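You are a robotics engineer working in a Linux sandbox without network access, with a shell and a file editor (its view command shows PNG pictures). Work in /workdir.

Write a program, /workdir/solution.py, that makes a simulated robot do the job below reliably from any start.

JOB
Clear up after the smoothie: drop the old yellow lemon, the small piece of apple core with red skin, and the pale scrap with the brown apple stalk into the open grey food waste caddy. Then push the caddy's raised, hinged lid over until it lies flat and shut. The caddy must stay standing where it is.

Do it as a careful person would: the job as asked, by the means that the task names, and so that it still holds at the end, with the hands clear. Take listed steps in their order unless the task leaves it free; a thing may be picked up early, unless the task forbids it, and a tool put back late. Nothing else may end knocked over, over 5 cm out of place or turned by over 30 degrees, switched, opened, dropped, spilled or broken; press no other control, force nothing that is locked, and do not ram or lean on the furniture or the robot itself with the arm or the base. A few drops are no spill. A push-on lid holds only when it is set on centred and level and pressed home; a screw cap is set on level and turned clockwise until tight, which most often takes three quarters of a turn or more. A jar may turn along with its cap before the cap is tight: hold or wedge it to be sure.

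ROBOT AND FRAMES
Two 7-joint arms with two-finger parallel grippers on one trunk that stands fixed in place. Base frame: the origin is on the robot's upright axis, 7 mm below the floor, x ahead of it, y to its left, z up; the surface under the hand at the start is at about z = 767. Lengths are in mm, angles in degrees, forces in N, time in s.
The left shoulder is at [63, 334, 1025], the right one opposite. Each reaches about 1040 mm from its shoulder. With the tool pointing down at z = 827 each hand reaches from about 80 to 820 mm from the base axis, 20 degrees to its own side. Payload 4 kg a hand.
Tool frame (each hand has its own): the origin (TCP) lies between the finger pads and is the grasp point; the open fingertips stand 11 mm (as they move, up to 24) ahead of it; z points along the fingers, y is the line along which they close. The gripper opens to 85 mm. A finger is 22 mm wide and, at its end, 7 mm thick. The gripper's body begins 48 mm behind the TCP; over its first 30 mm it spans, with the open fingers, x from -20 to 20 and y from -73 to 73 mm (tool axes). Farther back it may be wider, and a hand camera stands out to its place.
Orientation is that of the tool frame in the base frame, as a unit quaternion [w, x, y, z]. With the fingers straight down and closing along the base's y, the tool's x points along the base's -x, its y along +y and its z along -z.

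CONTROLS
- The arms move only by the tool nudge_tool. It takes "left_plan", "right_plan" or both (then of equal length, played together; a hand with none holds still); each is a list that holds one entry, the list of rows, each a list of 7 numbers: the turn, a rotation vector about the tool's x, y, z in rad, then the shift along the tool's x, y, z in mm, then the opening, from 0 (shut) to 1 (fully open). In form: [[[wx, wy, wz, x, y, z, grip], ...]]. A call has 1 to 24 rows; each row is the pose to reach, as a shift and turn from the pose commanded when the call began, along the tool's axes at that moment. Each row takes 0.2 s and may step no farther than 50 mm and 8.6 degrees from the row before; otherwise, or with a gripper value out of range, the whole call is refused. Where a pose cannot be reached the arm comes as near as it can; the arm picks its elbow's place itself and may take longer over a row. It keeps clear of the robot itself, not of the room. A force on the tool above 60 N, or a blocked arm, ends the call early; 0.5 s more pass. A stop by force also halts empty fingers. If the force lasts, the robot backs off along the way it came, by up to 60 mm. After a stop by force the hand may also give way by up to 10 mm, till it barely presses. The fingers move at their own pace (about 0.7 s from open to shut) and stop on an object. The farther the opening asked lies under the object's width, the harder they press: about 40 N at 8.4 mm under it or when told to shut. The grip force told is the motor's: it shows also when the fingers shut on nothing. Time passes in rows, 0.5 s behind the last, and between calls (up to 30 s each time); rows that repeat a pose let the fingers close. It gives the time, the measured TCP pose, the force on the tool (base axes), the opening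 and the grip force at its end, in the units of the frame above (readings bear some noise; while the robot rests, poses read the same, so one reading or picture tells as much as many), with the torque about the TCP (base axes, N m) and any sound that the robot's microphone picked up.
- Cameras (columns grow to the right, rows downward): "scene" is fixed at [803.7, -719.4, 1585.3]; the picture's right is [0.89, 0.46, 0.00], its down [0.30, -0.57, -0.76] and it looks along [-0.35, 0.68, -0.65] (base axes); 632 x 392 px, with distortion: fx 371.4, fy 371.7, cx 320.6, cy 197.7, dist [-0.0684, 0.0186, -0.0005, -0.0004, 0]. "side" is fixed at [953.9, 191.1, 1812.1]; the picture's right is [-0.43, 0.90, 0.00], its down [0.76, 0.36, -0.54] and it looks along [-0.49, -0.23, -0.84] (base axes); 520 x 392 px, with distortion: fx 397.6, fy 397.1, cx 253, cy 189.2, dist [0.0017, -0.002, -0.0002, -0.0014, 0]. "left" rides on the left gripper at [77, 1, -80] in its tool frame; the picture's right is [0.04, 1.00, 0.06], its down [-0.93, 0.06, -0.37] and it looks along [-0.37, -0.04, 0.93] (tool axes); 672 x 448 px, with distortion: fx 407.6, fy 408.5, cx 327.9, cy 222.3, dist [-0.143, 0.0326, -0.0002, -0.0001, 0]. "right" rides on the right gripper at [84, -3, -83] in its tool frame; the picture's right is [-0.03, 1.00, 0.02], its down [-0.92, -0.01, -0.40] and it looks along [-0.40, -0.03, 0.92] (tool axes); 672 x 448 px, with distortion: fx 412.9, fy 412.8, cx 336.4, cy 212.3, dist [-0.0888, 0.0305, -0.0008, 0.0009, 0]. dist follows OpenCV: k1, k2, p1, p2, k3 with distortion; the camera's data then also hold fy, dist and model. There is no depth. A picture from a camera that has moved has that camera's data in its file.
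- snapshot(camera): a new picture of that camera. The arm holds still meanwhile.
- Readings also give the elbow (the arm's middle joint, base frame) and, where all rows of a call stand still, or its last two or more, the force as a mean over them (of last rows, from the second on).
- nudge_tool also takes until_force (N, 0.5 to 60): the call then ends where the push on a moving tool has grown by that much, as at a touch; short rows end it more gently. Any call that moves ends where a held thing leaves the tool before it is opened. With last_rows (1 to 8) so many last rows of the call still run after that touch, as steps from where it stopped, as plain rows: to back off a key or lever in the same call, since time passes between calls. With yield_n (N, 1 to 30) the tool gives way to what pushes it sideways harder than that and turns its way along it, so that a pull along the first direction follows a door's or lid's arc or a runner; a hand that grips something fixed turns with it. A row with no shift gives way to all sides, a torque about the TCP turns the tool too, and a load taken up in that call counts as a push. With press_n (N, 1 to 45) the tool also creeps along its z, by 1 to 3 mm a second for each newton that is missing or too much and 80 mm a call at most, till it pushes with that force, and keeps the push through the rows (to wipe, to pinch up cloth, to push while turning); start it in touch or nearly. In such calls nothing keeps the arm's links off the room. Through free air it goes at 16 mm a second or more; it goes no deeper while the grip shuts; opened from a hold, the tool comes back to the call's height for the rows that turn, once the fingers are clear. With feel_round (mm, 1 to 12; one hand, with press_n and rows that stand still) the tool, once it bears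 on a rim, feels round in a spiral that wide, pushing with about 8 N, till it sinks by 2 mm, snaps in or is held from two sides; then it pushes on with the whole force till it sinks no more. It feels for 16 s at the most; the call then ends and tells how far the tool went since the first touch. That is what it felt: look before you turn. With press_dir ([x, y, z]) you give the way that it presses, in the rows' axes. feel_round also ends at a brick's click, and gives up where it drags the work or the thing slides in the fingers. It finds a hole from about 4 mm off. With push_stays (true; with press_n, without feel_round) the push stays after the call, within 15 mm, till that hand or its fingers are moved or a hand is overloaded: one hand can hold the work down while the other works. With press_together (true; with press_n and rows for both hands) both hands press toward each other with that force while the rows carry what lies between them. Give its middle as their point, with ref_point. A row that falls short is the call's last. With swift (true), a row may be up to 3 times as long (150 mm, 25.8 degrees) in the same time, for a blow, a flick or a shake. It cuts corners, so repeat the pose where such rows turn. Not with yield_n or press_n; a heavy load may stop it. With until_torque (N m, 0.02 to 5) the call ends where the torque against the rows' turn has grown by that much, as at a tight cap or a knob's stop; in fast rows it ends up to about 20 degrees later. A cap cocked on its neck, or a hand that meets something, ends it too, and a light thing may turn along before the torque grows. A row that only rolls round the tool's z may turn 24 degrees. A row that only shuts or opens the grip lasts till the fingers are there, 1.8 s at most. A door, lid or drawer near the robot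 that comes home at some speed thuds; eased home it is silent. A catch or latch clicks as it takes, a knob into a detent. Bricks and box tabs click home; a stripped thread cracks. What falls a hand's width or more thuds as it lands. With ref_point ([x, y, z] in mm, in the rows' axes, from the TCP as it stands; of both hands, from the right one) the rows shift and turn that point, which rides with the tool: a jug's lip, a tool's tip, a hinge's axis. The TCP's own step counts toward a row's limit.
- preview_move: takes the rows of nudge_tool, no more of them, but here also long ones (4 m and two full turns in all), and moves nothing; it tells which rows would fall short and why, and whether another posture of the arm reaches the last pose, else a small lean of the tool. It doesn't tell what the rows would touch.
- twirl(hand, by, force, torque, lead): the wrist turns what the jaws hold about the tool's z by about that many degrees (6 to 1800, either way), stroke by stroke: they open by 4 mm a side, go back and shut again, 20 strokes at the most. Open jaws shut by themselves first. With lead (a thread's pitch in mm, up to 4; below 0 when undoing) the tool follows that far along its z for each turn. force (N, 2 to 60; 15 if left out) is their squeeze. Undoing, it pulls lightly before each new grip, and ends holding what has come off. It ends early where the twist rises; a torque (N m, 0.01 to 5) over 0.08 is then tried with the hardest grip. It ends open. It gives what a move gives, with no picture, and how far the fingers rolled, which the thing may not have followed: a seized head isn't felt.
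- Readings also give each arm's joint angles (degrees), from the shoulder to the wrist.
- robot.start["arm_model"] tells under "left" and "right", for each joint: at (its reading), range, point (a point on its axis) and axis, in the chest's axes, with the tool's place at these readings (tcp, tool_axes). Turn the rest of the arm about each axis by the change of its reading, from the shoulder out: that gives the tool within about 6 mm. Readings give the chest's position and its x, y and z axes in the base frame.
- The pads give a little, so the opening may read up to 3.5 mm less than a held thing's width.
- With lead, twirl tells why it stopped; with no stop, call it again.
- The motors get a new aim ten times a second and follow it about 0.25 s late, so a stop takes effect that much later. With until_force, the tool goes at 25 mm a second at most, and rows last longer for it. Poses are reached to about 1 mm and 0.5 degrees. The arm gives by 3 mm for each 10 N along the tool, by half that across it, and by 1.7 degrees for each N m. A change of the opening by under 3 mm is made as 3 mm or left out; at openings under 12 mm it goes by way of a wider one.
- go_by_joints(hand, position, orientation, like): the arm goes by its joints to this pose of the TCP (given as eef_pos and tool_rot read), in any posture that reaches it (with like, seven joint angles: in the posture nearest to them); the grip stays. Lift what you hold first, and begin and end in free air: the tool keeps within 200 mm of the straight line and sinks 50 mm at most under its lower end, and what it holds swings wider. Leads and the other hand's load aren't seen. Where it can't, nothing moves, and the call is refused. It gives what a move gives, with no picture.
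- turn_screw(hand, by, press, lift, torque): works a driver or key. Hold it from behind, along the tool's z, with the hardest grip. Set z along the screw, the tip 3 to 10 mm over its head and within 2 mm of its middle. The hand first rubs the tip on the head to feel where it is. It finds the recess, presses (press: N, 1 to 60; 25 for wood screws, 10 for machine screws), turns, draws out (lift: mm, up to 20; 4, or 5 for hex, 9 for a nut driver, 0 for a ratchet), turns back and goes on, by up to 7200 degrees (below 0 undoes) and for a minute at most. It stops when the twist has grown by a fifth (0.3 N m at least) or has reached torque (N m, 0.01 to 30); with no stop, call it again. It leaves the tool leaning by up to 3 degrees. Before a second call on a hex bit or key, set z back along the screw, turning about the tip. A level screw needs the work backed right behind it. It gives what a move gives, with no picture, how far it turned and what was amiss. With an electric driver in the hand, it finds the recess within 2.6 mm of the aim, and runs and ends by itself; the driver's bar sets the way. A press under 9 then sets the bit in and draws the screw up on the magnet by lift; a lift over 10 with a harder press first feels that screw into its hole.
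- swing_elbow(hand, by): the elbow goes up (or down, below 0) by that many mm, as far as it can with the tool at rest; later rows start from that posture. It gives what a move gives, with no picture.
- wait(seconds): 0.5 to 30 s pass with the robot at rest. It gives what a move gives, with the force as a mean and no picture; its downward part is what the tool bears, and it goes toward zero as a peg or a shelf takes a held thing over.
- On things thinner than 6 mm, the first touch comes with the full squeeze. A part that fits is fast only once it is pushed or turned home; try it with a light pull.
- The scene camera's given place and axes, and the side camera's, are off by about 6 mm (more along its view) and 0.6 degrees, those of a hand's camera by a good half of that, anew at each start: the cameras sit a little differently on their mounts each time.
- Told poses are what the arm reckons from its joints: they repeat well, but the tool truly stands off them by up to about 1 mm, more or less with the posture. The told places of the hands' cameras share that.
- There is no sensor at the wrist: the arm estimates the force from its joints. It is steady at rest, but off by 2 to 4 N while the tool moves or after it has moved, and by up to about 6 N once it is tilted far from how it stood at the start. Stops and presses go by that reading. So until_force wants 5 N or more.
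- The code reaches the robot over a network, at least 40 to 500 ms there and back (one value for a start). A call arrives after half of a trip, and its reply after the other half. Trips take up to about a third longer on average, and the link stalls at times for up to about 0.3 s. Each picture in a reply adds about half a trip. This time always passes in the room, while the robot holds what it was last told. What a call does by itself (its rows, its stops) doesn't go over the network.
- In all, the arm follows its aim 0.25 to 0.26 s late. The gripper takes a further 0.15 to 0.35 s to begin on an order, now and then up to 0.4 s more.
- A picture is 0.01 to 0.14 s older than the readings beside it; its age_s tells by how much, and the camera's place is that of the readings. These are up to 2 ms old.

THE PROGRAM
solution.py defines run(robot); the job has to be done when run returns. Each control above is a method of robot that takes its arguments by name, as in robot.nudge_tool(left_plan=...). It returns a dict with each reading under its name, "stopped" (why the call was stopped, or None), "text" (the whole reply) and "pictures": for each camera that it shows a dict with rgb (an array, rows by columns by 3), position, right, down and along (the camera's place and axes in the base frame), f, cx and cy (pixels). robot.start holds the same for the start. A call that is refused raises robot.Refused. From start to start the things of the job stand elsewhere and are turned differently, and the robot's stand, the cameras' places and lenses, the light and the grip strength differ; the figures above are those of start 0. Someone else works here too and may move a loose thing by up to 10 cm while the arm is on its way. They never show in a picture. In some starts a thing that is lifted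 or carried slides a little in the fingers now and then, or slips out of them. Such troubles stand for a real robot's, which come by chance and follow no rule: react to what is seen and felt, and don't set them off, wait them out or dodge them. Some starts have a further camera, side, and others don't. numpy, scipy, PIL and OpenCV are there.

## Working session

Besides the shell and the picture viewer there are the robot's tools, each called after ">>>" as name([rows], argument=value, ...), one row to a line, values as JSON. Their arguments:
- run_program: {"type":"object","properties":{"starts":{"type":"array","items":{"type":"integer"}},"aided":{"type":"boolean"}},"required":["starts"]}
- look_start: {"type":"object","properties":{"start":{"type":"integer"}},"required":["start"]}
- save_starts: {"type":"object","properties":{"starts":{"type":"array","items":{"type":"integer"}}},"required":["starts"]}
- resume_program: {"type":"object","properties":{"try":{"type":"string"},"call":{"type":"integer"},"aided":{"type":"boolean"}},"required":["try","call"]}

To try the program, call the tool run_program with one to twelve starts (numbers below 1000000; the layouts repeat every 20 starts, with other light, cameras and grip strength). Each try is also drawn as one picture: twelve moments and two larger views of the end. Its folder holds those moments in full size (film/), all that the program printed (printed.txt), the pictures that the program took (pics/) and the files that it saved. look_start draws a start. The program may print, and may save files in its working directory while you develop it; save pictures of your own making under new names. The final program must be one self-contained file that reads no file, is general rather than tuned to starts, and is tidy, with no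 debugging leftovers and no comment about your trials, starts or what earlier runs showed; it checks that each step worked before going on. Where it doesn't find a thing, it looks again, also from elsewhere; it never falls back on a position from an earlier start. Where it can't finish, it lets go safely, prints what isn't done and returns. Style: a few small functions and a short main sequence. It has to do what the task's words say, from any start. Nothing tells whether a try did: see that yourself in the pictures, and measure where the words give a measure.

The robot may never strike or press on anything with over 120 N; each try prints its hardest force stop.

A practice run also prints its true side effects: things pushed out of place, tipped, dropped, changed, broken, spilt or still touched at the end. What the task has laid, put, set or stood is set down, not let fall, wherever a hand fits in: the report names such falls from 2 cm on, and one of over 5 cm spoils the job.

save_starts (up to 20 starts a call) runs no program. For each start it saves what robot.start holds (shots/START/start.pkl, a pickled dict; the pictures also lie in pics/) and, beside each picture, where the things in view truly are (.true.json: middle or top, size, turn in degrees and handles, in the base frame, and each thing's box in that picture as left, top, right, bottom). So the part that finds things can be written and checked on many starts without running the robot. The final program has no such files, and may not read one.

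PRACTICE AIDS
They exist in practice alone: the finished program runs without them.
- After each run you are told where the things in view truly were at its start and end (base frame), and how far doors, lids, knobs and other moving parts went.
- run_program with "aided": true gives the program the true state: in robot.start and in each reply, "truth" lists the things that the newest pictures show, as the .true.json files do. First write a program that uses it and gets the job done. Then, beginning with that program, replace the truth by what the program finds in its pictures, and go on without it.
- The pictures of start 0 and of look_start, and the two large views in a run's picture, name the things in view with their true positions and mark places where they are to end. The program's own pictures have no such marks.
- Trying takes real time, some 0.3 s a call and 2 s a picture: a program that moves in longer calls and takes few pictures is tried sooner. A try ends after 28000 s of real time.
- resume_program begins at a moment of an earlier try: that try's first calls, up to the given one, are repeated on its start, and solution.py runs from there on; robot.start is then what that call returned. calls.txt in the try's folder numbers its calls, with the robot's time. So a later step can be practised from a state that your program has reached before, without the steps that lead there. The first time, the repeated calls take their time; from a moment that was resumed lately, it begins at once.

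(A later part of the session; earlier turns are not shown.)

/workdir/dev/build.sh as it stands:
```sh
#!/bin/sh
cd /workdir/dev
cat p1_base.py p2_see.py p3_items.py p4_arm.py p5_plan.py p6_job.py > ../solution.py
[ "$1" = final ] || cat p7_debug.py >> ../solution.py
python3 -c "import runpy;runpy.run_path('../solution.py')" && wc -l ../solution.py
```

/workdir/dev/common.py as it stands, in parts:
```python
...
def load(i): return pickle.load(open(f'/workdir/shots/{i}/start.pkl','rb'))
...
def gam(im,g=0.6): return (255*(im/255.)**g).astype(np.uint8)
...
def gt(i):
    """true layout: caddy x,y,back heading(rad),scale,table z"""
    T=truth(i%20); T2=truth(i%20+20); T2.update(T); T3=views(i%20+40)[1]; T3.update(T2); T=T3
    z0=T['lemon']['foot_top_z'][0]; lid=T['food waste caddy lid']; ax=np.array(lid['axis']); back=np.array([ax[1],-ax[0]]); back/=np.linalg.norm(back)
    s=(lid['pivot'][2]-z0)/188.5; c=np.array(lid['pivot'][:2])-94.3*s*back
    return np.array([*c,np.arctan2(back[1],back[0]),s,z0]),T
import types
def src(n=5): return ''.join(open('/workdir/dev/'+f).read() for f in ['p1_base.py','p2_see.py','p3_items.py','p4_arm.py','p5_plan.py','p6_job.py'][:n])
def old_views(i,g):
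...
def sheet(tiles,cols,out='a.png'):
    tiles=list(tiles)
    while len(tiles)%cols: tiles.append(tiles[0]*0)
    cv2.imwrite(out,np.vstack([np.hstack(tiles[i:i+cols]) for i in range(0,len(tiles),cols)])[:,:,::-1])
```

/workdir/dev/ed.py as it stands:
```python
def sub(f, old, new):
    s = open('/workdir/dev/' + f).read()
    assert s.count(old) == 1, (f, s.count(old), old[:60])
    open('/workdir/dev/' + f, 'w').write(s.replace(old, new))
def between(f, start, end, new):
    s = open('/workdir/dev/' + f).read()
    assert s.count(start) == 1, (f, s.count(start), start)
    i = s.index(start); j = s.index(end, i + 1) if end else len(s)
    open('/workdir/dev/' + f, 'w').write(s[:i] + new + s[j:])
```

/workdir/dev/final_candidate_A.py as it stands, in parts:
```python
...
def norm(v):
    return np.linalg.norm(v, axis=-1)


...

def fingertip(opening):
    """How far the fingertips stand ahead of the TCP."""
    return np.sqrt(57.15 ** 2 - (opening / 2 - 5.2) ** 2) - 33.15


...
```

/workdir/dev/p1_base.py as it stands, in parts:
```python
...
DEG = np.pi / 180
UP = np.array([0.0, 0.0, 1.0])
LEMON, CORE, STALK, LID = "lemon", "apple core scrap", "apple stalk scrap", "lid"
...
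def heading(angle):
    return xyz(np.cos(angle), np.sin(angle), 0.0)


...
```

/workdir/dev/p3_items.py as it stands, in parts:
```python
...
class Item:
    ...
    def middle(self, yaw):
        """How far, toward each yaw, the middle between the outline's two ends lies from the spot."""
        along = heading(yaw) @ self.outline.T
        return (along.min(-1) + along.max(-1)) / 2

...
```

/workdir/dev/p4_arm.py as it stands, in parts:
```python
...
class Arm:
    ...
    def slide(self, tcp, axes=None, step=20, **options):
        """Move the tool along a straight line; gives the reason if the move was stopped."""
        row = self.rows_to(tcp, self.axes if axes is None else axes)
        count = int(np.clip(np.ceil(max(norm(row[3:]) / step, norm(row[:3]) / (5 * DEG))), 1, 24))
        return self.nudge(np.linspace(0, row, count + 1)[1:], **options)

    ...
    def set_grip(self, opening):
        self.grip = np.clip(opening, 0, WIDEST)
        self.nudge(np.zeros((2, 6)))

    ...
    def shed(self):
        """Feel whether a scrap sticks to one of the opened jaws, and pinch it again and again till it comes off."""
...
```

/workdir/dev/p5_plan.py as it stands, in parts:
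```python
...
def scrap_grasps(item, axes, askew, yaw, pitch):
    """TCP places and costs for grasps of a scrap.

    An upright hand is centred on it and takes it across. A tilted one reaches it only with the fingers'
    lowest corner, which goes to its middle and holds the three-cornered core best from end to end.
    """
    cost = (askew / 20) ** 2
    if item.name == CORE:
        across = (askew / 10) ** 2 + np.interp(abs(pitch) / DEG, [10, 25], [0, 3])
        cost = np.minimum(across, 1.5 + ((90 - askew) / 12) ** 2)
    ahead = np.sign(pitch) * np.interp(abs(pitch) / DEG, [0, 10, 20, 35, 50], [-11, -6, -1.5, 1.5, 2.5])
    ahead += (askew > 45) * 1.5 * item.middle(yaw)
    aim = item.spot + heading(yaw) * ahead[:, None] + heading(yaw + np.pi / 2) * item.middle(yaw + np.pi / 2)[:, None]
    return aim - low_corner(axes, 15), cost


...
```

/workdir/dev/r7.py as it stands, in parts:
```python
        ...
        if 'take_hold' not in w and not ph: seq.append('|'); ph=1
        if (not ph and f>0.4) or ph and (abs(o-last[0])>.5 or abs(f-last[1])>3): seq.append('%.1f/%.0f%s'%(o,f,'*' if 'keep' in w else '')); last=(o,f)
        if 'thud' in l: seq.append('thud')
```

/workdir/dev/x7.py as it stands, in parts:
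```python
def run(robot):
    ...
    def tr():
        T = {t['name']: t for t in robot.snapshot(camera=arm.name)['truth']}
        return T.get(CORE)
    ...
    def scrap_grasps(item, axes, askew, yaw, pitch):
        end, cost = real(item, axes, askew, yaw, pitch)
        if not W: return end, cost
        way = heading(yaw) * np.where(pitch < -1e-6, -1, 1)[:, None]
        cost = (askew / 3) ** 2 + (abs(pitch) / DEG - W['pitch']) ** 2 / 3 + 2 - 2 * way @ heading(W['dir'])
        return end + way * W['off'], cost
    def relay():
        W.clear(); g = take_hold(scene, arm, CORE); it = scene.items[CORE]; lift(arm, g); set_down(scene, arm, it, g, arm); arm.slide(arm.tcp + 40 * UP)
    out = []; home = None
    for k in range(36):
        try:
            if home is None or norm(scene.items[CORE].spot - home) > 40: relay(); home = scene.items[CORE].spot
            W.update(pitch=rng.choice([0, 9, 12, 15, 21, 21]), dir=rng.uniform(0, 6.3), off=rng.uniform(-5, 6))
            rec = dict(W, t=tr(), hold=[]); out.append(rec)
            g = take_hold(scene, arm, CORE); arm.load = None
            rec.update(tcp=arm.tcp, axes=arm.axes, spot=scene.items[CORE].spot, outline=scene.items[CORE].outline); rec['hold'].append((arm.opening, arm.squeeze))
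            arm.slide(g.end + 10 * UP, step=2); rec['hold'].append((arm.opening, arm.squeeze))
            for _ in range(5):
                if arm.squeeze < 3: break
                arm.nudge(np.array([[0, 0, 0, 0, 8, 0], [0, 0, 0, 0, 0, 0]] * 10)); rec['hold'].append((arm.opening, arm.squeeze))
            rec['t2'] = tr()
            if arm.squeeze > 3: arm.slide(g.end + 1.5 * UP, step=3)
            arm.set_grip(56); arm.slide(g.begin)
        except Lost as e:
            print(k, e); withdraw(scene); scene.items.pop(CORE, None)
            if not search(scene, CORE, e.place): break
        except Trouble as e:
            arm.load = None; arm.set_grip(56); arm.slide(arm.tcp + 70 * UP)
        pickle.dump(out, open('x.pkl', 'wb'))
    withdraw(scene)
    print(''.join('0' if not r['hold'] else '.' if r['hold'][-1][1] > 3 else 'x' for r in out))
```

```bash
cd /workdir/dev; ./build.sh final; cat > t_map2.py <<'E'
import sys
from common import *
import runpy
S=runpy.run_path('/workdir/dev/final_candidate_A.py')
R=[]
for f in sorted(sum((glob.glob(f'/workdir/runs/{p}_*/x.pkl') for p in sys.argv[1:]),[])):
    for i,x in enumerate(pickle.load(open(f,'rb'))):
        if not x['hold'] or not x['t']: continue
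        A=x['axes']; t=x['t']; x['run']=f[-10:-6]; x['i']=i
        x['p']=np.degrees(np.arccos(-A[2,2]))
        way=A[:,2].copy() if x['p']>2 else A[:,0].copy(); way[2]=0; way/=np.linalg.norm(way)
        x['rel']=(np.degrees(np.arctan2(way[1],way[0]))-t['yaw'])%360
        corner=x['tcp']+A[:,2]*S['fingertip'](20)-11*A[:,0]*np.sign(A[:,0]@way)
        c=np.array(t['centre'])+S['heading']((t['yaw']-30)*np.pi/180)*3
        x['along']=(corner-c)@way; x['z']=corner[2]-t['foot_top_z'][0]; x['ok']=x['hold'][-1][1]>3
        x['perr']=(x['spot']-c)@way
        x['sink']=x['hold'][0][0]-x['hold'][-1][0]
        R.append(x)
F=[x for x in R if x['t']['tilt']<10]
print(len(R),len(F),'perr',np.mean([x['perr'] for x in F]).round(1),np.std([x['perr'] for x in F]).round(1))
for x in R:
    if not x['ok']: print(x['run'],x['i'],'tilt',x['t']['tilt'],'p%.0f rel%.0f al%.1f off%.1f z%.1f'%(x['p'],x['rel'],x['along'],x['off'],x['z']),' '.join('%.1f/%.0f'%h for h in x['hold']))
im=np.full((520,1300,3),255,np.uint8)
for j,w in enumerate((50,230)):
    for a in range(-18,9,3): cv2.line(im,(j*650+40+(a+18)*22,10),(j*650+40+(a+18)*22,490),(220,220,220)); cv2.putText(im,str(a),(j*650+30+(a+18)*22,510),0,.4,0)
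    for p in range(0,25,3): cv2.putText(im,str(p),(j*650+2,484-p*19),0,.4,0)
    for x in F:
        if abs(x['rel']-w)<45:
            col=(220,0,0) if not x['ok'] else (0,170,0) if x['sink']<1.3 else (240,170,0)
            c=(int(j*650+40+(x['along']+18)*22),int(480-x['p']*19+np.random.uniform(-12,12))); cv2.circle(im,c,5,col,-1); cv2.putText(im,'%.0f'%(x['rel']-w),(c[0]+5,c[1]-3),0,.3,0)
sheet([im],1)
E
python3 t_map2.py 049
```

```text
1328 ../solution.py
202 191 perr 0.9 2.7
1003 4 tilt 0 p12 rel235 al3.0 off5.2 z0.0 20.3/26 20.3/25 20.3/25 20.3/25 20.3/25 13.6/0
1003 7 tilt 0 p21 rel235 al5.8 off3.2 z0.2 20.3/25 13.6/0
1003 11 tilt 0 p21 rel232 al-3.5 off-4.6 z0.0 20.3/19 20.3/7 20.3/6 20.3/6 18.9/0
1003 13 tilt 0 p12 rel235 al2.8 off4.4 z5.1 16.0/26 14.7/25 14.7/25 14.7/25 8.3/0
1003 21 tilt 0 p12 rel61 al-3.0 off-0.0 z0.3 20.0/27 13.1/0
1003 24 tilt 0 p21 rel61 al5.2 off4.4 z0.4 14.1/24 13.1/21 13.1/21 7.7/0
1004 1 tilt 0 p21 rel58 al-6.5 off-1.9 z1.5 18.3/19 12.5/3 12.5/3
1004 4 tilt 0 p9 rel52 al-7.0 off2.5 z0.4 19.6/20 19.6/20 19.6/20 19.6/20 19.6/20 19.2/20 11.6/0
1004 5 tilt 0 p21 rel54 al-1.2 off3.0 z1.0 19.6/20 19.2/19 19.2/19 8.4/0
1004 13 tilt 0 p15 rel236 al1.3 off3.9 z0.8 20.0/20 19.6/20 19.6/20 12.7/2
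1004 15 tilt 0 p12 rel57 al-6.5 off0.2 z0.4 19.6/20 19.2/20 19.2/20 19.2/20 10.8/5 10.4/0
1004 24 tilt 0 p0 rel234 al-10.0 off-1.0 z0.6 19.2/18 20.0/1
1004 25 tilt 0 p15 rel55 al-4.1 off3.3 z0.5 20.0/15 19.6/14 19.6/15 19.6/15 11.2/2
1012 5 tilt 0 p15 rel234 al4.3 off4.8 z0.8 20.9/28 23.2/0
1018 16 tilt 0 p9 rel233 al0.5 off4.1 z0.0 21.9/24 20.8/0
1023 11 tilt 0 p12 rel53 al-7.9 off-0.2 z-0.1 20.3/26 29.3/0
1023 29 tilt 0 p0 rel233 al-9.6 off-3.5 z0.3 20.9/25 20.3/2
1024 5 tilt 0 p21 rel53 al-3.7 off3.1 z0.5 19.7/22 19.7/22 19.7/22 19.1/18 18.0/13 18.0/14 15.1/0
1024 8 tilt 0 p21 rel237 al5.6 off3.0 z1.5 17.1/30 16.8/25 11.9/3
1024 25 tilt 0 p15 rel58 al-0.1 off2.9 z0.5 19.7/21 19.7/22 15.1/0/workdir/dev/t_map2.py:10: RuntimeWarning: invalid value encountered in arccos
  x['p']=np.degrees(np.arccos(-A[2,2]))
Traceback (most recent call last):
  File "/workdir/dev/t_map2.py", line 30, in <module>
    c=(int(j*650+40+(x['along']+18)*22),int(480-x['p']*19+np.random.uniform(-12,12))); cv2.circle(im,c,5,col,-1); cv2.putText(im,'%.0f'%(x['rel']-w),(c[0]+5,c[1]-3),0,.3,0)
                                        ~~~^^^^^^^^^^^^^^^^^^^^^^^^^^^^^^^^^^^^^^^^^
ValueError: cannot convert float NaN to integer
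```

View /workdir/dev/a.png

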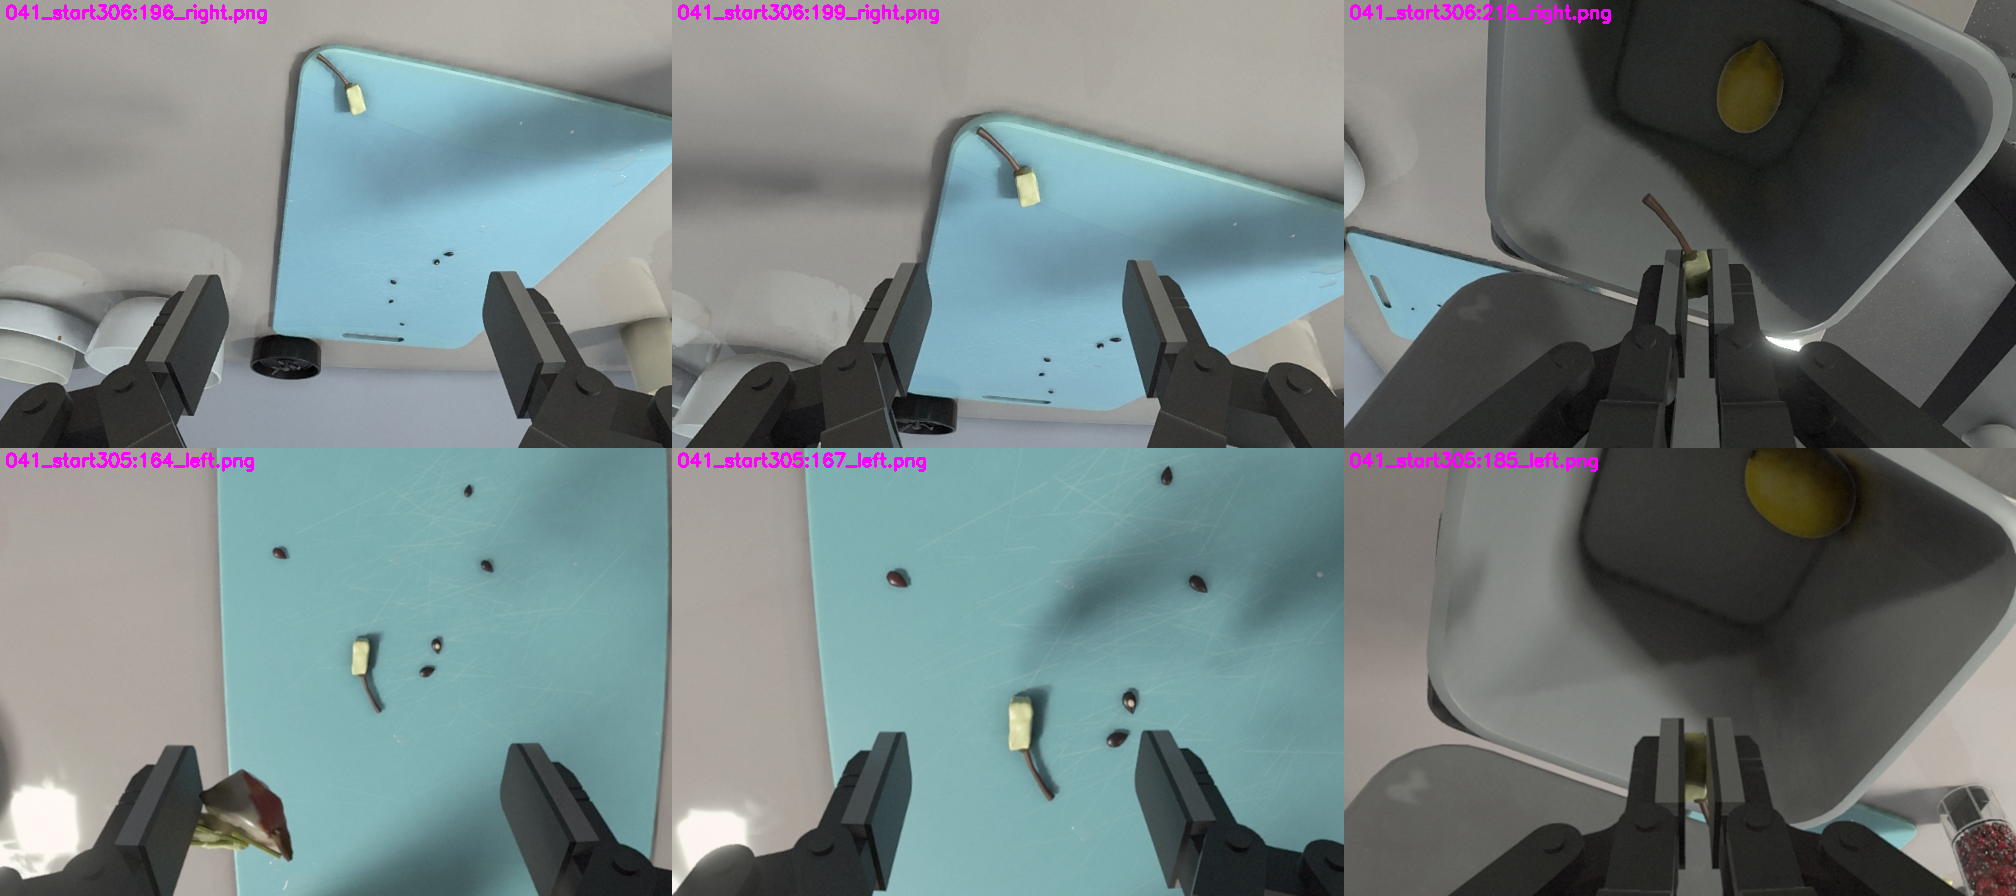

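```bash
cd /workdir/dev; sed -i 's/np.arccos(-A\[2,2\])/np.arccos(-A[2,2]*.99999)/' t_map2.py; cat >> t_map2.py <<'E'
for key,edges in (('p',[0,4,10,13,17,25]),('off',[-5,-3,-1,1,3,6.1])):
    print('  ',key,[(a,'%d/%d'%(sum(x['ok'] for x in F if a<=x[key]<b),sum(a<=x[key]<b for x in F))) for a,b in zip(edges,edges[1:])])
for x in F: x['dr']=(x['rel']-50+90)%180-90; x['F']=x['hold'][0][1]
for key,edges in (('dr',[-20,-3,0,3,6,9,20]),('F',[0,20,24,28,32,60])):
    print('  ',key,[(a,'%d/%d'%(sum(x['ok'] for x in F if a<=x[key]<b),sum(a<=x[key]<b for x in F))) for a,b in zip(edges,edges[1:])])
E
python3 t_map2.py 049 | tail -4
```

```text
   p [(0, '22/24'), (4, '38/40'), (10, '29/34'), (13, '29/33'), (17, '53/60')]
   off [(-5, '31/33'), (-3, '33/35'), (-1, '24/27'), (1, '38/41'), (3, '45/55')]
   dr [(-20, '0/0'), (-3, '2/2'), (0, '39/43'), (3, '69/79'), (6, '27/31'), (9, '22/24')]
   F [(0, '37/43'), (20, '37/41'), (24, '45/53'), (28, '33/35'), (32, '19/19')]
```

View /workdir/dev/a.png

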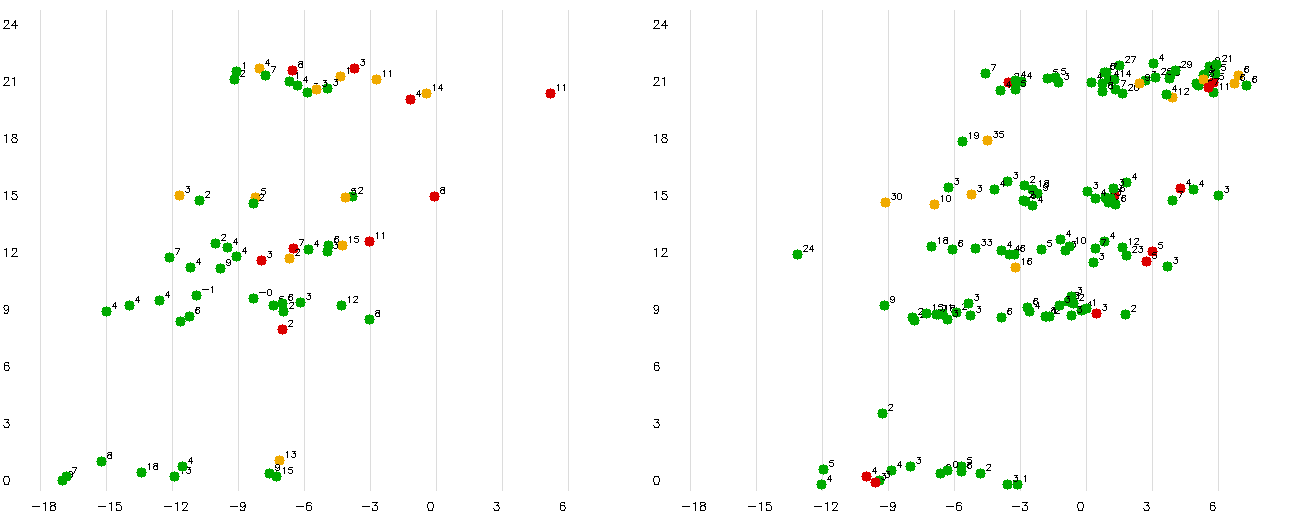

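```bash
cd /workdir/dev; python3 - <<'E'
from ed import *
between('p5_plan.py','''    cost = (askew / 20) ** 2
''','''    aim = item.spot + heading(yaw) * ahead''','''    cost, slant, way = (askew / 20) ** 2, abs(pitch) / DEG, np.sign(pitch)
    ahead = way * np.interp(slant, [0, 10, 20, 35, 50], [-11, -6, -1.5, 1.5, 2.5])
    if item.name == CORE:
        across = (askew / 10) ** 2 + np.interp(slant, [10, 25], [0, 3])
        cost = np.minimum(across, 1.5 + ((90 - askew) / 12) ** 2)
        to_thick_end = -np.interp(slant, [0, 10, 20, 35], [0, 1, 1, 0]) * (2.5 * way + 0.6 * item.middle(yaw))
        ahead += np.where(askew > 45, 1.5 * item.middle(yaw), to_thick_end)
''')
sub('x7.py',"off=rng.uniform(-5, 6)","off=rng.uniform(-2.5, 2.5)")
sub('x7.py',"            arm.set_grip(56); arm.slide(g.begin)\n","""            arm.set_grip(56); arm.slide(g.end + 30 * UP); t3 = tr()
            if t3 and rec['t'] and t3['centre'][2] > rec['t']['centre'][2] + 15:
                c0 = robot.wait(seconds=.5)['clock']; arm.shed(); t4 = tr(); print('stuck', k, t3['centre'], 'shed s', round(robot.wait(seconds=.5)['clock'] - c0), t4 and t4['centre'])
            arm.slide(g.begin)
""")
sub('x7.py',"dir=rng.uniform(0, 6.3),","dir=rng.uniform(0, 6.3) if k % 3 == 0 or not (t0 := tr()) else (t0['yaw'] + 50) * DEG,")
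E
cat p1_base.py p2_see.py p3_items.py p4_arm.py p5_plan.py p6_job.py x7.py > ../solution.py; python3 -m py_compile ../solution.py; python3 - <<'E'
import glob,cv2
from common import *
sheet([gam(cv2.imread(f'/workdir/runs/041_start310/pics/{n}.png')[...,::-1].copy(),.6) for n in ('199_right','223_right')],2)
E
```

```text
(no output)
```

View /workdir/dev/a.png

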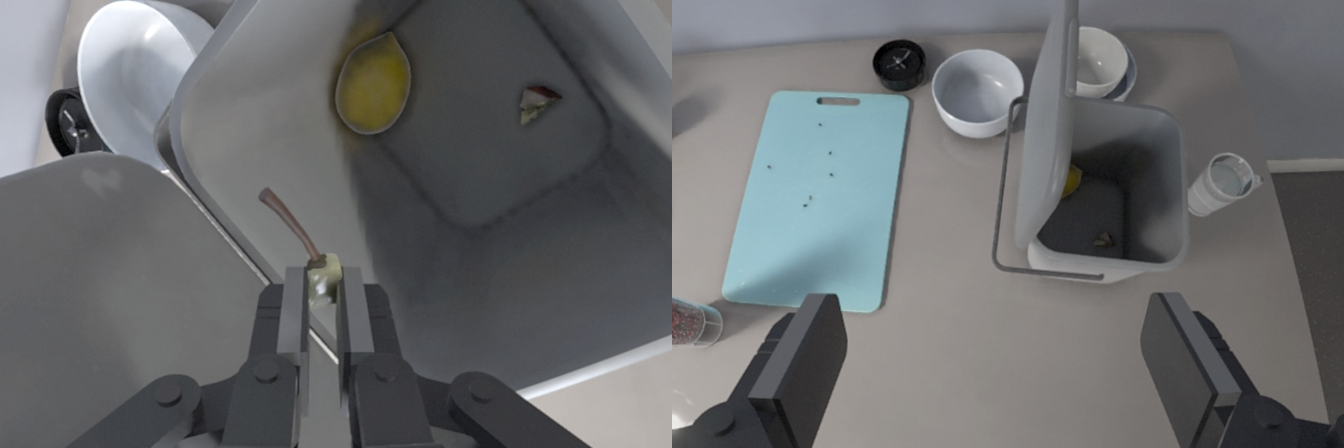

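>>> run_program(starts=[1003,1004,1024,1023], aided=true)

```text
start 1003: the program ran to its end; ended at 2048 s after 1068 calls; force stops 0; side effects: none; picture: runs/050_start1003/film.png
truly, at the start (base frame, mm): apple core scrap middle [660.0, 281.0, 764.0], turned 80.0 degrees; caddy top [517.0, -237.0, 755.0], turned -76.0 degrees; apple stalk scrap middle [722.0, 288.0, 762.0], turned -79.0 degrees; lemon middle [528.0, -33.0, 778.0], turned 53.0 degrees; food waste caddy lid middle [610.0, -215.0, 1043.0], turned to 85.0 degrees (shut 0.0, open 108.0); food waste caddy handle middle [611.0, -215.0, 908.0], turned to -94.0 degrees (shut -94.0, open 94.0)
truly, at the end (base frame, mm): apple core scrap middle [661.0, 163.0, 764.0], turned 40.0 degrees; caddy top [517.0, -237.0, 755.0], turned -76.0 degrees; apple stalk scrap middle [760.0, 306.0, 762.0], turned -81.0 degrees; lemon middle [528.0, -33.0, 778.0], turned 53.0 degrees; food waste caddy lid middle [610.0, -215.0, 1043.0], turned to 85.0 degrees (shut 0.0, open 108.0)
truly, parts that move: food waste caddy lid turns from 0 (shut) to 108 (open) degrees: 85 at the start, 85 to 85 on the way, 85 at the end; food waste caddy handle turns from -94 (shut) to 94 (open) degrees: -94 at the start, -94 to -94 on the way, -94 at the end; steel tall-cup rotor turns from 0 (shut) to 360 (open) degrees: -0 at the start, -0 to -0 on the way, -0 at the end
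......x.......x.x......x............

start 1004: the program ran to its end; ended at 2175 s after 1157 calls; force stops 0; side effects: none; picture: runs/050_start1004/film.png
truly, at the start (base frame, mm): apple core scrap middle [698.0, 408.0, 780.0], turned 39.0 degrees; caddy top [562.0, -172.0, 771.0], turned 57.0 degrees; apple stalk scrap middle [612.0, 209.0, 779.0], turned 32.0 degrees; lemon middle [292.0, 309.0, 796.0], turned -109.0 degrees; food waste caddy lid middle [485.0, -123.0, 1048.0], turned to 85.0 degrees (shut 0.0, open 108.0); food waste caddy handle middle [485.0, -122.0, 918.0], turned to -94.0 degrees (shut -94.0, open 94.0)
truly, at the end (base frame, mm): apple core scrap middle [623.0, 326.0, 780.0], turned 149.0 degrees; caddy top [562.0, -172.0, 771.0], turned 57.0 degrees; apple stalk scrap middle [629.0, 225.0, 779.0], turned 24.0 degrees; lemon middle [292.0, 309.0, 796.0], turned -109.0 degrees; food waste caddy lid middle [485.0, -123.0, 1048.0], turned to 85.0 degrees (shut 0.0, open 108.0); apple piece middle [512.0, 452.0, 938.0], turned -80.0 degrees; apple piece middle [521.0, 432.0, 933.0], turned 136.0 degrees; raspberry middle [536.0, 432.0, 937.0], turned -179.0 degrees; raspberry middle [540.0, 451.0, 930.0], turned -77.0 degrees
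truly, parts that move: food waste caddy lid turns from 0 (shut) to 108 (open) degrees: 85 at the start, 85 to 85 on the way, 85 at the end; food waste caddy handle turns from -94 (shut) to 94 (open) degrees: -94 at the start, -94 to -94 on the way, -94 at the end
......x....x.......x0.....x.x..x....

start 1024: the program ran to its end; ended at 2441 s after 1054 calls; force stops 0; side effects: none; picture: runs/050_start1024/film.png
truly, at the start (base frame, mm): apple core scrap middle [698.0, 408.0, 780.0], turned 39.0 degrees; caddy top [562.0, -173.0, 771.0], turned 57.0 degrees; apple stalk scrap middle [612.0, 209.0, 779.0], turned 32.0 degrees; lemon middle [292.0, 309.0, 796.0], turned -109.0 degrees; food waste caddy lid middle [485.0, -123.0, 1048.0], turned to 85.0 degrees (shut 0.0, open 108.0); food waste caddy handle middle [485.0, -122.0, 918.0], turned to -94.0 degrees (shut -94.0, open 94.0); apple piece middle [522.0, 432.0, 933.0], turned 136.0 degrees
truly, at the end (base frame, mm): apple core scrap middle [636.0, 349.0, 777.0], turned -81.0 degrees; caddy top [562.0, -173.0, 771.0], turned 57.0 degrees; apple stalk scrap middle [640.0, 222.0, 779.0], turned 29.0 degrees; lemon middle [292.0, 309.0, 796.0], turned -109.0 degrees; food waste caddy lid middle [485.0, -123.0, 1048.0], turned to 85.0 degrees (shut 0.0, open 108.0); apple piece middle [533.0, 482.0, 941.0], turned -85.0 degrees; apple piece middle [512.0, 452.0, 938.0], turned -80.0 degrees; apple piece middle [554.0, 445.0, 944.0], turned 61.0 degrees; apple piece middle [522.0, 432.0, 933.0], turned 136.0 degrees; raspberry middle [536.0, 432.0, 937.0], turned -179.0 degrees; apple piece middle [554.0, 463.0, 937.0], turned -85.0 degrees; raspberry middle [540.0, 451.0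, 930.0], turned -77.0 degrees; apple piece middle [510.0, 467.0, 915.0], turned -82.0 degrees
truly, parts that move: food waste caddy lid turns from 0 (shut) to 108 (open) degrees: 85 at the start, 85 to 85 on the way, 85 at the end; food waste caddy handle turns from -94 (shut) to 94 (open) degrees: -94 at the start, -94 to -94 on the way, -94 at the end
........x.....x.......x.............

start 1023: the program ran to its end; ended at 2136 s after 1055 calls; force stops 0; side effects: none; picture: runs/050_start1023/film.png
truly, at the start (base frame, mm): apple core scrap middle [660.0, 281.0, 764.0], turned 80.0 degrees; caddy top [517.0, -237.0, 755.0], turned -76.0 degrees; apple stalk scrap middle [722.0, 288.0, 762.0], turned -79.0 degrees; lemon middle [528.0, -33.0, 778.0], turned 53.0 degrees; food waste caddy lid middle [610.0, -215.0, 1043.0], turned to 85.0 degrees (shut 0.0, open 108.0)
truly, at the end (base frame, mm): apple core scrap middle [642.0, 185.0, 764.0], turned 26.0 degrees; caddy top [517.0, -237.0, 755.0], turned -76.0 degrees; apple stalk scrap middle [724.0, 289.0, 762.0], turned -79.0 degrees; lemon middle [528.0, -33.0, 778.0], turned 53.0 degrees; food waste caddy lid middle [610.0, -215.0, 1043.0], turned to 85.0 degrees (shut 0.0, open 108.0)
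truly, parts that move: food waste caddy lid turns from 0 (shut) to 108 (open) degrees: 85 at the start, 85 to 85 on the way, 85 at the end; food waste caddy handle turns from -94 (shut) to 94 (open) degrees: -94 at the start, -94 to -94 on the way, -94 at the end
............................x.......
```

```bash
cd /workdir/dev; ./build.sh final; python3 t_map2.py 050;  python3 t_map2.py 049 050 | tail -4
```

```text
1329 ../solution.py
143 131 perr -1.2 2.4
1003 6 tilt 0 p0 rel55 al-14.7 off-1.8 z0.2 20.3/36 20.3/5 20.3/5 20.3/5 19.2/0
1003 14 tilt 0 p15 rel59 al-9.5 off1.1 z-0.3 20.0/25 20.0/25 20.0/26 19.2/21 19.2/21 13.1/0
1003 16 tilt 0 p21 rel257 al-1.5 off-1.9 z0.1 20.0/19 18.4/11 14.7/0
1003 23 tilt 0 p0 rel59 al-14.3 off-0.9 z0.0 20.3/44 27.2/2
1004 6 tilt 0 p21 rel238 al-1.4 off-1.4 z0.5 19.6/20 19.2/20 19.2/20 18.8/20 7.6/0
1004 11 tilt 0 p15 rel52 al-11.8 off-2.5 z0.6 19.6/20 19.2/19 10.8/0
1004 19 tilt 0 p21 rel58 al-5.7 off1.6 z1.3 18.3/20 9.2/6 8.8/0
1004 26 tilt 0 p15 rel58 al-11.0 off-2.4 z0.3 19.2/20 19.2/20 19.2/20 7.6/0
1004 28 tilt 0 p21 rel56 al3.0 off1.9 z0.6 13.2/20 0.0/5 4.1/0
1004 31 tilt 0 p21 rel51 al-8.2 off-1.0 z0.7 19.2/20 19.2/20 19.2/19 19.2/20 10.4/5 9.9/0
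1023 28 tilt 0 p12 rel53 al-9.5 off2.0 z0.3 20.9/25 20.9/2
1024 8 tilt 0 p21 rel58 al-6.1 off-0.2 z0.8 18.8/19 18.8/17 18.3/17 18.3/17 18.3/17 14.8/0
1024 14 tilt 0 p21 rel51 al-10.9 off-2.3 z0.1 19.1/18 19.1/19 19.1/19 19.1/18 19.1/18 15.9/4 15.1/0
1024 22 tilt 0 p21 rel53 al-9.1 off-1.3 z0.4 19.1/36 19.1/35 19.1/35 18.3/32 18.3/32 18.3/31 12.5/0
   p [(0, '21/23'), (4, '21/21'), (10, '27/28'), (13, '10/13'), (17, '38/46')]
   off [(-5, '0/0'), (-3, '26/34'), (-1, '51/53'), (1, '40/44'), (3, '0/0')]
   dr [(-20, '0/0'), (-3, '6/6'), (0, '26/29'), (3, '35/39'), (6, '32/38'), (9, '18/18')]
   F [(0, '25/32'), (20, '26/28'), (24, '59/61'), (28, '3/3'), (32, '4/7')]
   p [(0, '43/47'), (4, '59/61'), (10, '56/62'), (13, '39/46'), (17, '91/106')]
   off [(-5, '31/33'), (-3, '59/69'), (-1, '75/80'), (1, '78/85'), (3, '45/55')]
   dr [(-20, '0/0'), (-3, '8/8'), (0, '65/72'), (3, '104/118'), (6, '59/69'), (9, '40/42')]
   F [(0, '62/75'), (20, '63/69'), (24, '104/114'), (28, '36/38'), (32, '23/26')]
```

View /workdir/dev/a.png

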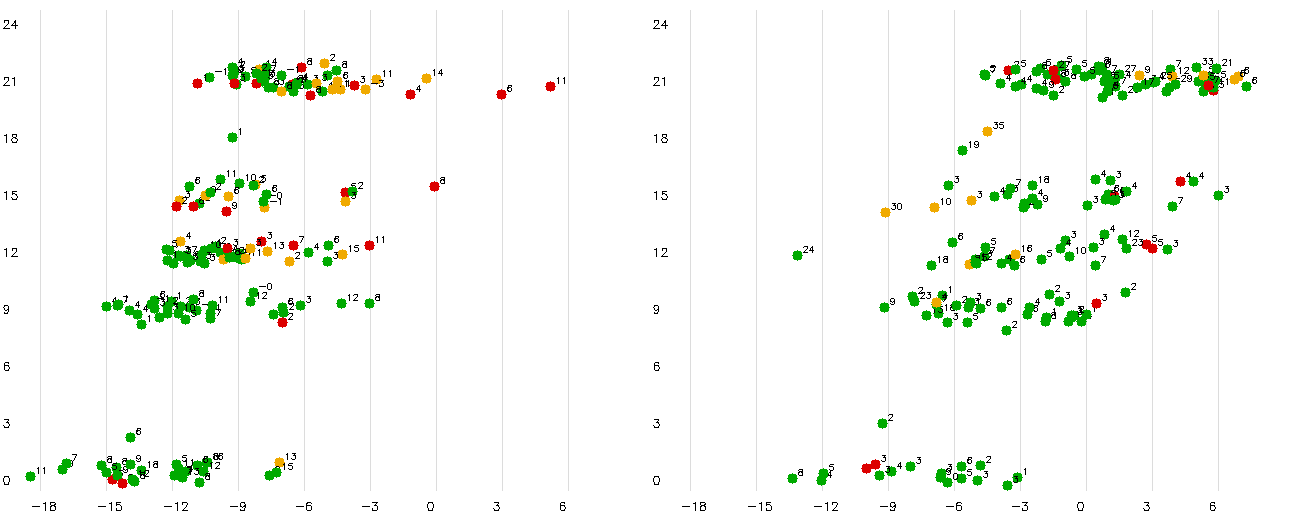

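```bash
cd /workdir/dev; cat >> t_map2.py <<'E'
for w in (50,230):
    m=[]
    for x in F:
        if abs(x['rel']-w)<45:
            a=S['heading'](np.radians(x['rel']+x['t']['yaw']))@x['outline'].T; m.append((a.min()+a.max())/2)
    print(w,len(m),np.percentile(m,[1,5,25,50,75,95,99]).round(1))
E
python3 t_map2.py 049 050 | tail -2; python3 - <<'E'
import pickle,glob,numpy as np
R=sum((pickle.load(open(f,'rb')) for f in glob.glob('/workdir/runs/030_*/x.pkl')),[])
for w in (53,233):
    for p in (25,35,45):
        G=[x for x in R if x['pitch']==p and x['t']['tilt']<10 and abs((np.degrees(x['yaw'])-x['t']['yaw'])%360-w)<15]
        print(w,p,sorted((round(x['along']),int(bool(x['held'] and x['held'][1]>3))) for x in G))
E
cat r4.py | head -40; cat r1.py
```

```text
50 162 [-1.6 -1.2 -0.7 -0.2  1.5  2.   2.3]
230 160 [-3.2 -2.6 -1.1 -0.6 -0.3  0.   0.5]
53 25 [(-6, 1), (-4, 0), (-3, 0), (-2, 0), (5, 1)]
53 35 [(-8, 0), (-8, 0), (-8, 1), (-3, 1), (-2, 0), (1, 1), (2, 0), (2, 0), (2, 1), (3, 1), (5, 1), (6, 1)]
53 45 [(-8, 0), (-4, 0), (-1, 1), (-1, 1), (-1, 1), (1, 1), (1, 1), (2, 0), (2, 1), (3, 0), (3, 0), (3, 1), (5, 1), (7, 0)]
233 25 [(-7, 1), (-6, 1), (5, 1), (7, 0), (7, 1)]
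233 35 [(-8, 0), (-7, 0), (-4, 0), (-3, 0), (-2, 1), (1, 1), (3, 0), (3, 1), (4, 1), (5, 1), (7, 1), (8, 1)]
233 45 [(-7, 1), (-5, 1), (-4, 0), (2, 0), (5, 0), (5, 1), (6, 0), (7, 1)]
exec(open('r1.py').read())
import glob,os,time
from multiprocessing import Pool
OLD=np.r_[54, 54, 54, 64, 75, 64, 52, 48, 48, 55, 62]
def drift(arm,reach):
    q=reach.joints.copy(); out=[q.copy()]
    for p in np.linspace(reach.begin,reach.end,13)[1:]:
        for _ in range(2):
            Q=q+np.vstack([np.zeros(7),1e-4*np.eye(7)]); _,_,t,a=arm.forward(Q)
            e=np.hstack([(p-t)/1000,Rotation.from_matrix(reach.axes@np.swapaxes(a,1,2)).as_rotvec()])
            J=(e[0]-e[1:]).T/1e-4; q=q+np.linalg.pinv(J)@e[0]
        out.append(q.copy())
    return np.array(out)
def gaps(sc,arm,reach,hand):
    if not reach: return 'NONE'
    q=drift(arm,reach); c,r=arm.balls(q,hand); r[:11]=OLD
    gl=sc.caddy.lid_distance(c)-r; gc=np.minimum(cup_distance(sc.cup,c),sc.caddy.body_distance(c))-r
    f=lambda g:'%d'%g if g<50 else '-'
    return '%s c%.1f s%d>%d L%s/%s C%s/%s'%(arm.name[0],reach.cost,q[0,2]/DEG,q[-1,2]/DEG,f(gl[:,:11].min()),f(gl[:,11:].min()),f(gc[:,:11].min()),f(gc[:,11:].min()))
def one(d):
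    d=os.path.basename(d); sc,pics=load_run(d,8); out=[d[-3:]]
    for a in sc.arms: a.joints=a.lookouts[-1]
    for name in (LEMON,CORE,STALK):
        G={a:plan_grasp(sc,a,sc.items[name]) for a in sc.arms}; D={a:plan_drop(sc,a,name) for a in sc.arms}
        g={a:cost_of(G[a]) for a in G}; dr={a:cost_of(D[a]) for a in D}
        taker,dropper=min(g,key=g.get),min(dr,key=dr.get); single=min(sc.arms,key=lambda a:g[a]+dr[a])
        if g[single]+dr[single]<g[taker]+dr[dropper]+2.2: taker=dropper=single
        out.append('[%s | %s]'%(gaps(sc,taker,G[taker],hand_balls(jaw_opening(sc.items[name]))),gaps(sc,dropper,D[dropper],hand_balls(release_opening(name),name))))
    return ' '.join(out).replace(' L-/-','').replace(' C-/-','').replace(' s0>0','')
with Pool(2) as p:
    for o in p.imap(one,sorted(glob.glob('/workdir/runs/03[45]_start2[01]*'))): print(o)
import pickle, runpy, sys, numpy as np
np.set_printoptions(precision=1, suppress=True, linewidth=200)
G = runpy.run_path('/workdir/solution.py'); G = G['plan_route'].__globals__ if False else G
src=open('/workdir/solution.py').read().split('# ---- development wrapper')[0]
exec(src, globals())
class R:
    Refused=Exception
def load_run(d, k):
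    start, pics = pickle.load(open(f'/workdir/runs/{d}/views.pkl','rb'))
    r=R(); r.start=start
    sc=Scene(r,[Arm(r,'left'),Arm(r,'right')])
    s=pics[k]['scene']; sc.table=s['table']; sc.cup=s['cup']; sc.caddy=Caddy(**s['caddy']); sc.items={a:Item(**b) for a,b in s['items'].items()}
    for a in sc.arms: a.note(pics[k]['read'])
    return sc, pics
def view_of(sc, p):
    if p['cam'] in ('left','right'):
        a=sc.arms[p['cam']=='right']; a.note(p['read']); return a.look(p['pic'])
    return take_view(sc.robot,p['cam'],p['pic'])
```

```bash
cd /workdir/dev; python3 - <<'E'
from ed import *
between('p5_plan.py','''        across = (askew / 10) ** 2 + np.interp(slant''','''    aim = item.spot + heading(yaw) * ahead''','''        cost = np.minimum((askew / 10) ** 2 + np.interp(slant, [9, 18], [0, 3]), 1.5 + ((90 - askew) / 12) ** 2)
        ahead += np.where(askew > 45, 1.5 * item.middle(yaw), -way * np.interp(slant, [0, 10, 20, 35], [0, 3, 3, 0]))
''')
sub('x7.py',"cost = (askew / 3) ** 2 +","cost = ((90 - askew) / 5) ** 2 +")
sub('x7.py',"pitch=rng.choice([0, 9, 12, 15, 21, 21])","pitch=rng.choice([12, 15, 18, 21, 24])")
sub('x7.py',"dir=rng.uniform(0, 6.3) if k % 3 == 0 or not (t0 := tr()) else (t0['yaw'] + 50) * DEG,","dir=rng.uniform(0, 6.3),")
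sub('x7.py',"off=rng.uniform(-2.5, 2.5)","off=rng.uniform(-4, 4)")
E
cat p1_base.py p2_see.py p3_items.py p4_arm.py p5_plan.py p6_job.py x7.py > ../solution.py; python3 -m py_compile ../solution.py
```

```text
(no output)
```

>>> run_program(starts=[1003,1004,1024,1018,1015], aided=true)

```text
start 1003: the program ran to its end; ended at 2146 s after 1190 calls; force stops 0; side effects: none; picture: runs/051_start1003/film.png
truly, at the start (base frame, mm): apple core scrap middle [660.0, 281.0, 764.0], turned 80.0 degrees; caddy top [517.0, -237.0, 755.0], turned -76.0 degrees; apple stalk scrap middle [722.0, 288.0, 762.0], turned -79.0 degrees; lemon middle [528.0, -33.0, 778.0], turned 53.0 degrees; food waste caddy lid middle [610.0, -215.0, 1043.0], turned to 85.0 degrees (shut 0.0, open 108.0); food waste caddy handle middle [611.0, -215.0, 908.0], turned to -94.0 degrees (shut -94.0, open 94.0)
truly, at the end (base frame, mm): apple core scrap middle [639.0, 235.0, 764.0], turned 52.0 degrees; caddy top [517.0, -237.0, 755.0], turned -76.0 degrees; apple stalk scrap middle [724.0, 265.0, 762.0], turned -80.0 degrees; lemon middle [528.0, -33.0, 778.0], turned 53.0 degrees; food waste caddy lid middle [610.0, -215.0, 1043.0], turned to 85.0 degrees (shut 0.0, open 108.0)
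truly, parts that move: food waste caddy lid turns from 0 (shut) to 108 (open) degrees: 85 at the start, 85 to 85 on the way, 85 at the end; food waste caddy handle turns from -94 (shut) to 94 (open) degrees: -94 at the start, -94 to -94 on the way, -94 at the end; steel tall-cup rotor turns from 0 (shut) to 360 (open) degrees: -0 at the start, -0 to -0 on the way, -0 at the end
x.xx..0x....xxxxx.00..x.......00....

start 1004: the program ran to its end; ended at 2080 s after 1161 calls; force stops 0; side effects: none; picture: runs/051_start1004/film.png
truly, at the start (base frame, mm): apple core scrap middle [698.0, 408.0, 780.0], turned 39.0 degrees; caddy top [562.0, -172.0, 771.0], turned 57.0 degrees; apple stalk scrap middle [612.0, 209.0, 779.0], turned 32.0 degrees; lemon middle [292.0, 309.0, 796.0], turned -109.0 degrees; food waste caddy lid middle [485.0, -123.0, 1048.0], turned to 85.0 degrees (shut 0.0, open 108.0); food waste caddy handle middle [485.0, -122.0, 918.0], turned to -94.0 degrees (shut -94.0, open 94.0)
truly, at the end (base frame, mm): apple core scrap middle [659.0, 333.0, 780.0], turned -63.0 degrees; caddy top [562.0, -172.0, 771.0], turned 57.0 degrees; apple stalk scrap middle [618.0, 199.0, 779.0], turned 30.0 degrees; lemon middle [292.0, 309.0, 796.0], turned -109.0 degrees; food waste caddy lid middle [485.0, -123.0, 1048.0], turned to 85.0 degrees (shut 0.0, open 108.0); apple piece middle [512.0, 452.0, 938.0], turned -80.0 degrees; apple piece middle [521.0, 432.0, 933.0], turned 136.0 degrees; raspberry middle [536.0, 432.0, 937.0], turned -179.0 degrees; raspberry middle [540.0, 451.0, 930.0], turned -77.0 degrees
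truly, parts that move: food waste caddy lid turns from 0 (shut) to 108 (open) degrees: 85 at the start, 85 to 85 on the way, 85 at the end; food waste caddy handle turns from -94 (shut) to 94 (open) degrees: -94 at the start, -94 to -94 on the way, -94 at the end
11 the apple core scrap is not where it was
12 the apple core scrap is not where it was
13 the apple core scrap is not where it was
14 the apple core scrap slipped out of the fingers
15 the apple core scrap slipped out of the fingers
.0x....xxx0x..xxxxxxx00x.

start 1024: the program ran to its end; ended at 2396 s after 1090 calls; force stops 0; side effects: none; picture: runs/051_start1024/film.png
truly, at the start (base frame, mm): apple core scrap middle [698.0, 408.0, 780.0], turned 39.0 degrees; caddy top [562.0, -173.0, 771.0], turned 57.0 degrees; apple stalk scrap middle [612.0, 209.0, 779.0], turned 32.0 degrees; lemon middle [292.0, 309.0, 796.0], turned -109.0 degrees; food waste caddy lid middle [485.0, -123.0, 1048.0], turned to 85.0 degrees (shut 0.0, open 108.0); food waste caddy handle middle [485.0, -122.0, 918.0], turned to -94.0 degrees (shut -94.0, open 94.0); apple piece middle [522.0, 432.0, 933.0], turned 136.0 degrees
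truly, at the end (base frame, mm): apple core scrap middle [686.0, 274.0, 780.0], turned -118.0 degrees; caddy top [562.0, -173.0, 771.0], turned 57.0 degrees; apple stalk scrap middle [633.0, 203.0, 779.0], turned 33.0 degrees; lemon middle [292.0, 309.0, 796.0], turned -109.0 degrees; food waste caddy lid middle [485.0, -123.0, 1048.0], turned to 85.0 degrees (shut 0.0, open 108.0); apple piece middle [533.0, 482.0, 941.0], turned -85.0 degrees; apple piece middle [512.0, 452.0, 938.0], turned -80.0 degrees; apple piece middle [554.0, 445.0, 944.0], turned 61.0 degrees; apple piece middle [522.0, 432.0, 933.0], turned 136.0 degrees; raspberry middle [536.0, 432.0, 937.0], turned -179.0 degrees; apple piece middle [554.0, 463.0, 937.0], turned -85.0 degrees; raspberry middle [540.0, 451.0, 930.0], turned -77.0 degrees; apple piece middle [510.0, 467.0, 915.0], turned -82.0 degrees
truly, parts that move: food waste caddy lid turns from 0 (shut) to 108 (open) degrees: 85 at the start, 85 to 85 on the way, 85 at the end; food waste caddy handle turns from -94 (shut) to 94 (open) degrees: -94 at the start, -94 to -94 on the way, -94 at the end
xx....xxx.xx0.x.......xxx...xxx...x.

start 1018: the program ran to its end; ended at 2238 s after 1090 calls; force stops 0; side effects: none; picture: runs/051_start1018/film.png
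truly, at the start (base frame, mm): apple core scrap middle [946.0, 130.0, 775.0], turned 94.0 degrees; caddy top [742.0, -283.0, 765.0], turned -70.0 degrees; apple stalk scrap middle [842.0, 193.0, 773.0], turned -128.0 degrees; lemon middle [462.0, 223.0, 790.0], turned -169.0 degrees; food waste caddy lid middle [827.0, -252.0, 1040.0], turned to 85.0 degrees (shut 0.0, open 108.0)
truly, at the end (base frame, mm): apple core scrap middle [705.0, 90.0, 775.0], turned 127.0 degrees; caddy top [742.0, -283.0, 765.0], turned -70.0 degrees; apple stalk scrap middle [844.0, 192.0, 773.0], turned -123.0 degrees; lemon middle [462.0, 223.0, 790.0], turned -169.0 degrees; food waste caddy lid middle [827.0, -252.0, 1040.0], turned to 85.0 degrees (shut 0.0, open 108.0)
truly, parts that move: food waste caddy lid turns from 0 (shut) to 108 (open) degrees: 85 at the start, 85 to 85 on the way, 85 at the end; steel tall-cup rotor turns from 0 (shut) to 360 (open) degrees: -0 at the start, -0 to -0 on the way, -0 at the end
......x...............x.............

start 1015: the program ran to its end; ended at 1934 s after 1078 calls; force stops 0; side effects: board was pushed out of place; tall cup/cap was pushed out of place; picture: runs/051_start1015/film.png
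truly, at the start (base frame, mm): apple core scrap middle [744.0, 355.0, 780.0], turned 56.0 degrees; caddy top [544.0, -212.0, 770.0], turned 38.0 degrees; apple stalk scrap middle [802.0, 214.0, 777.0], turned 27.0 degrees; lemon middle [442.0, 407.0, 794.0], turned -45.0 degrees; food waste caddy lid middle [490.0, -143.0, 1037.0], turned to 85.0 degrees (shut 0.0, open 108.0); food waste caddy handle middle [489.0, -142.0, 912.0], turned to -94.0 degrees (shut -94.0, open 94.0); food waste caddy middle [544.0, -212.0, 855.0], turned 38.0 degrees
truly, at the end (base frame, mm): apple core scrap middle [759.0, 231.0, 773.0], turned -86.0 degrees; caddy top [544.0, -212.0, 770.0], turned 38.0 degrees; apple stalk scrap middle [858.0, 262.0, 777.0], turned 6.0 degrees; lemon middle [442.0, 407.0, 794.0], turned -45.0 degrees; food waste caddy lid middle [490.0, -143.0, 1037.0], turned to 85.0 degrees (shut 0.0, open 108.0)
truly, parts that move: food waste caddy lid turns from 0 (shut) to 108 (open) degrees: 85 at the start, 85 to 85 on the way, 85 at the end; food waste caddy handle turns from -94 (shut) to 94 (open) degrees: -94 at the start, -94 to -94 on the way, -94 at the end; steel tall-cup rotor turns from 0 (shut) to 360 (open) degrees: -0 at the start, -0 to -0 on the way, -0 at the end
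10 the apple core scrap is not where it was
.........x0x.xxxx0xxxxxx.xxxxx.xxxx.
```

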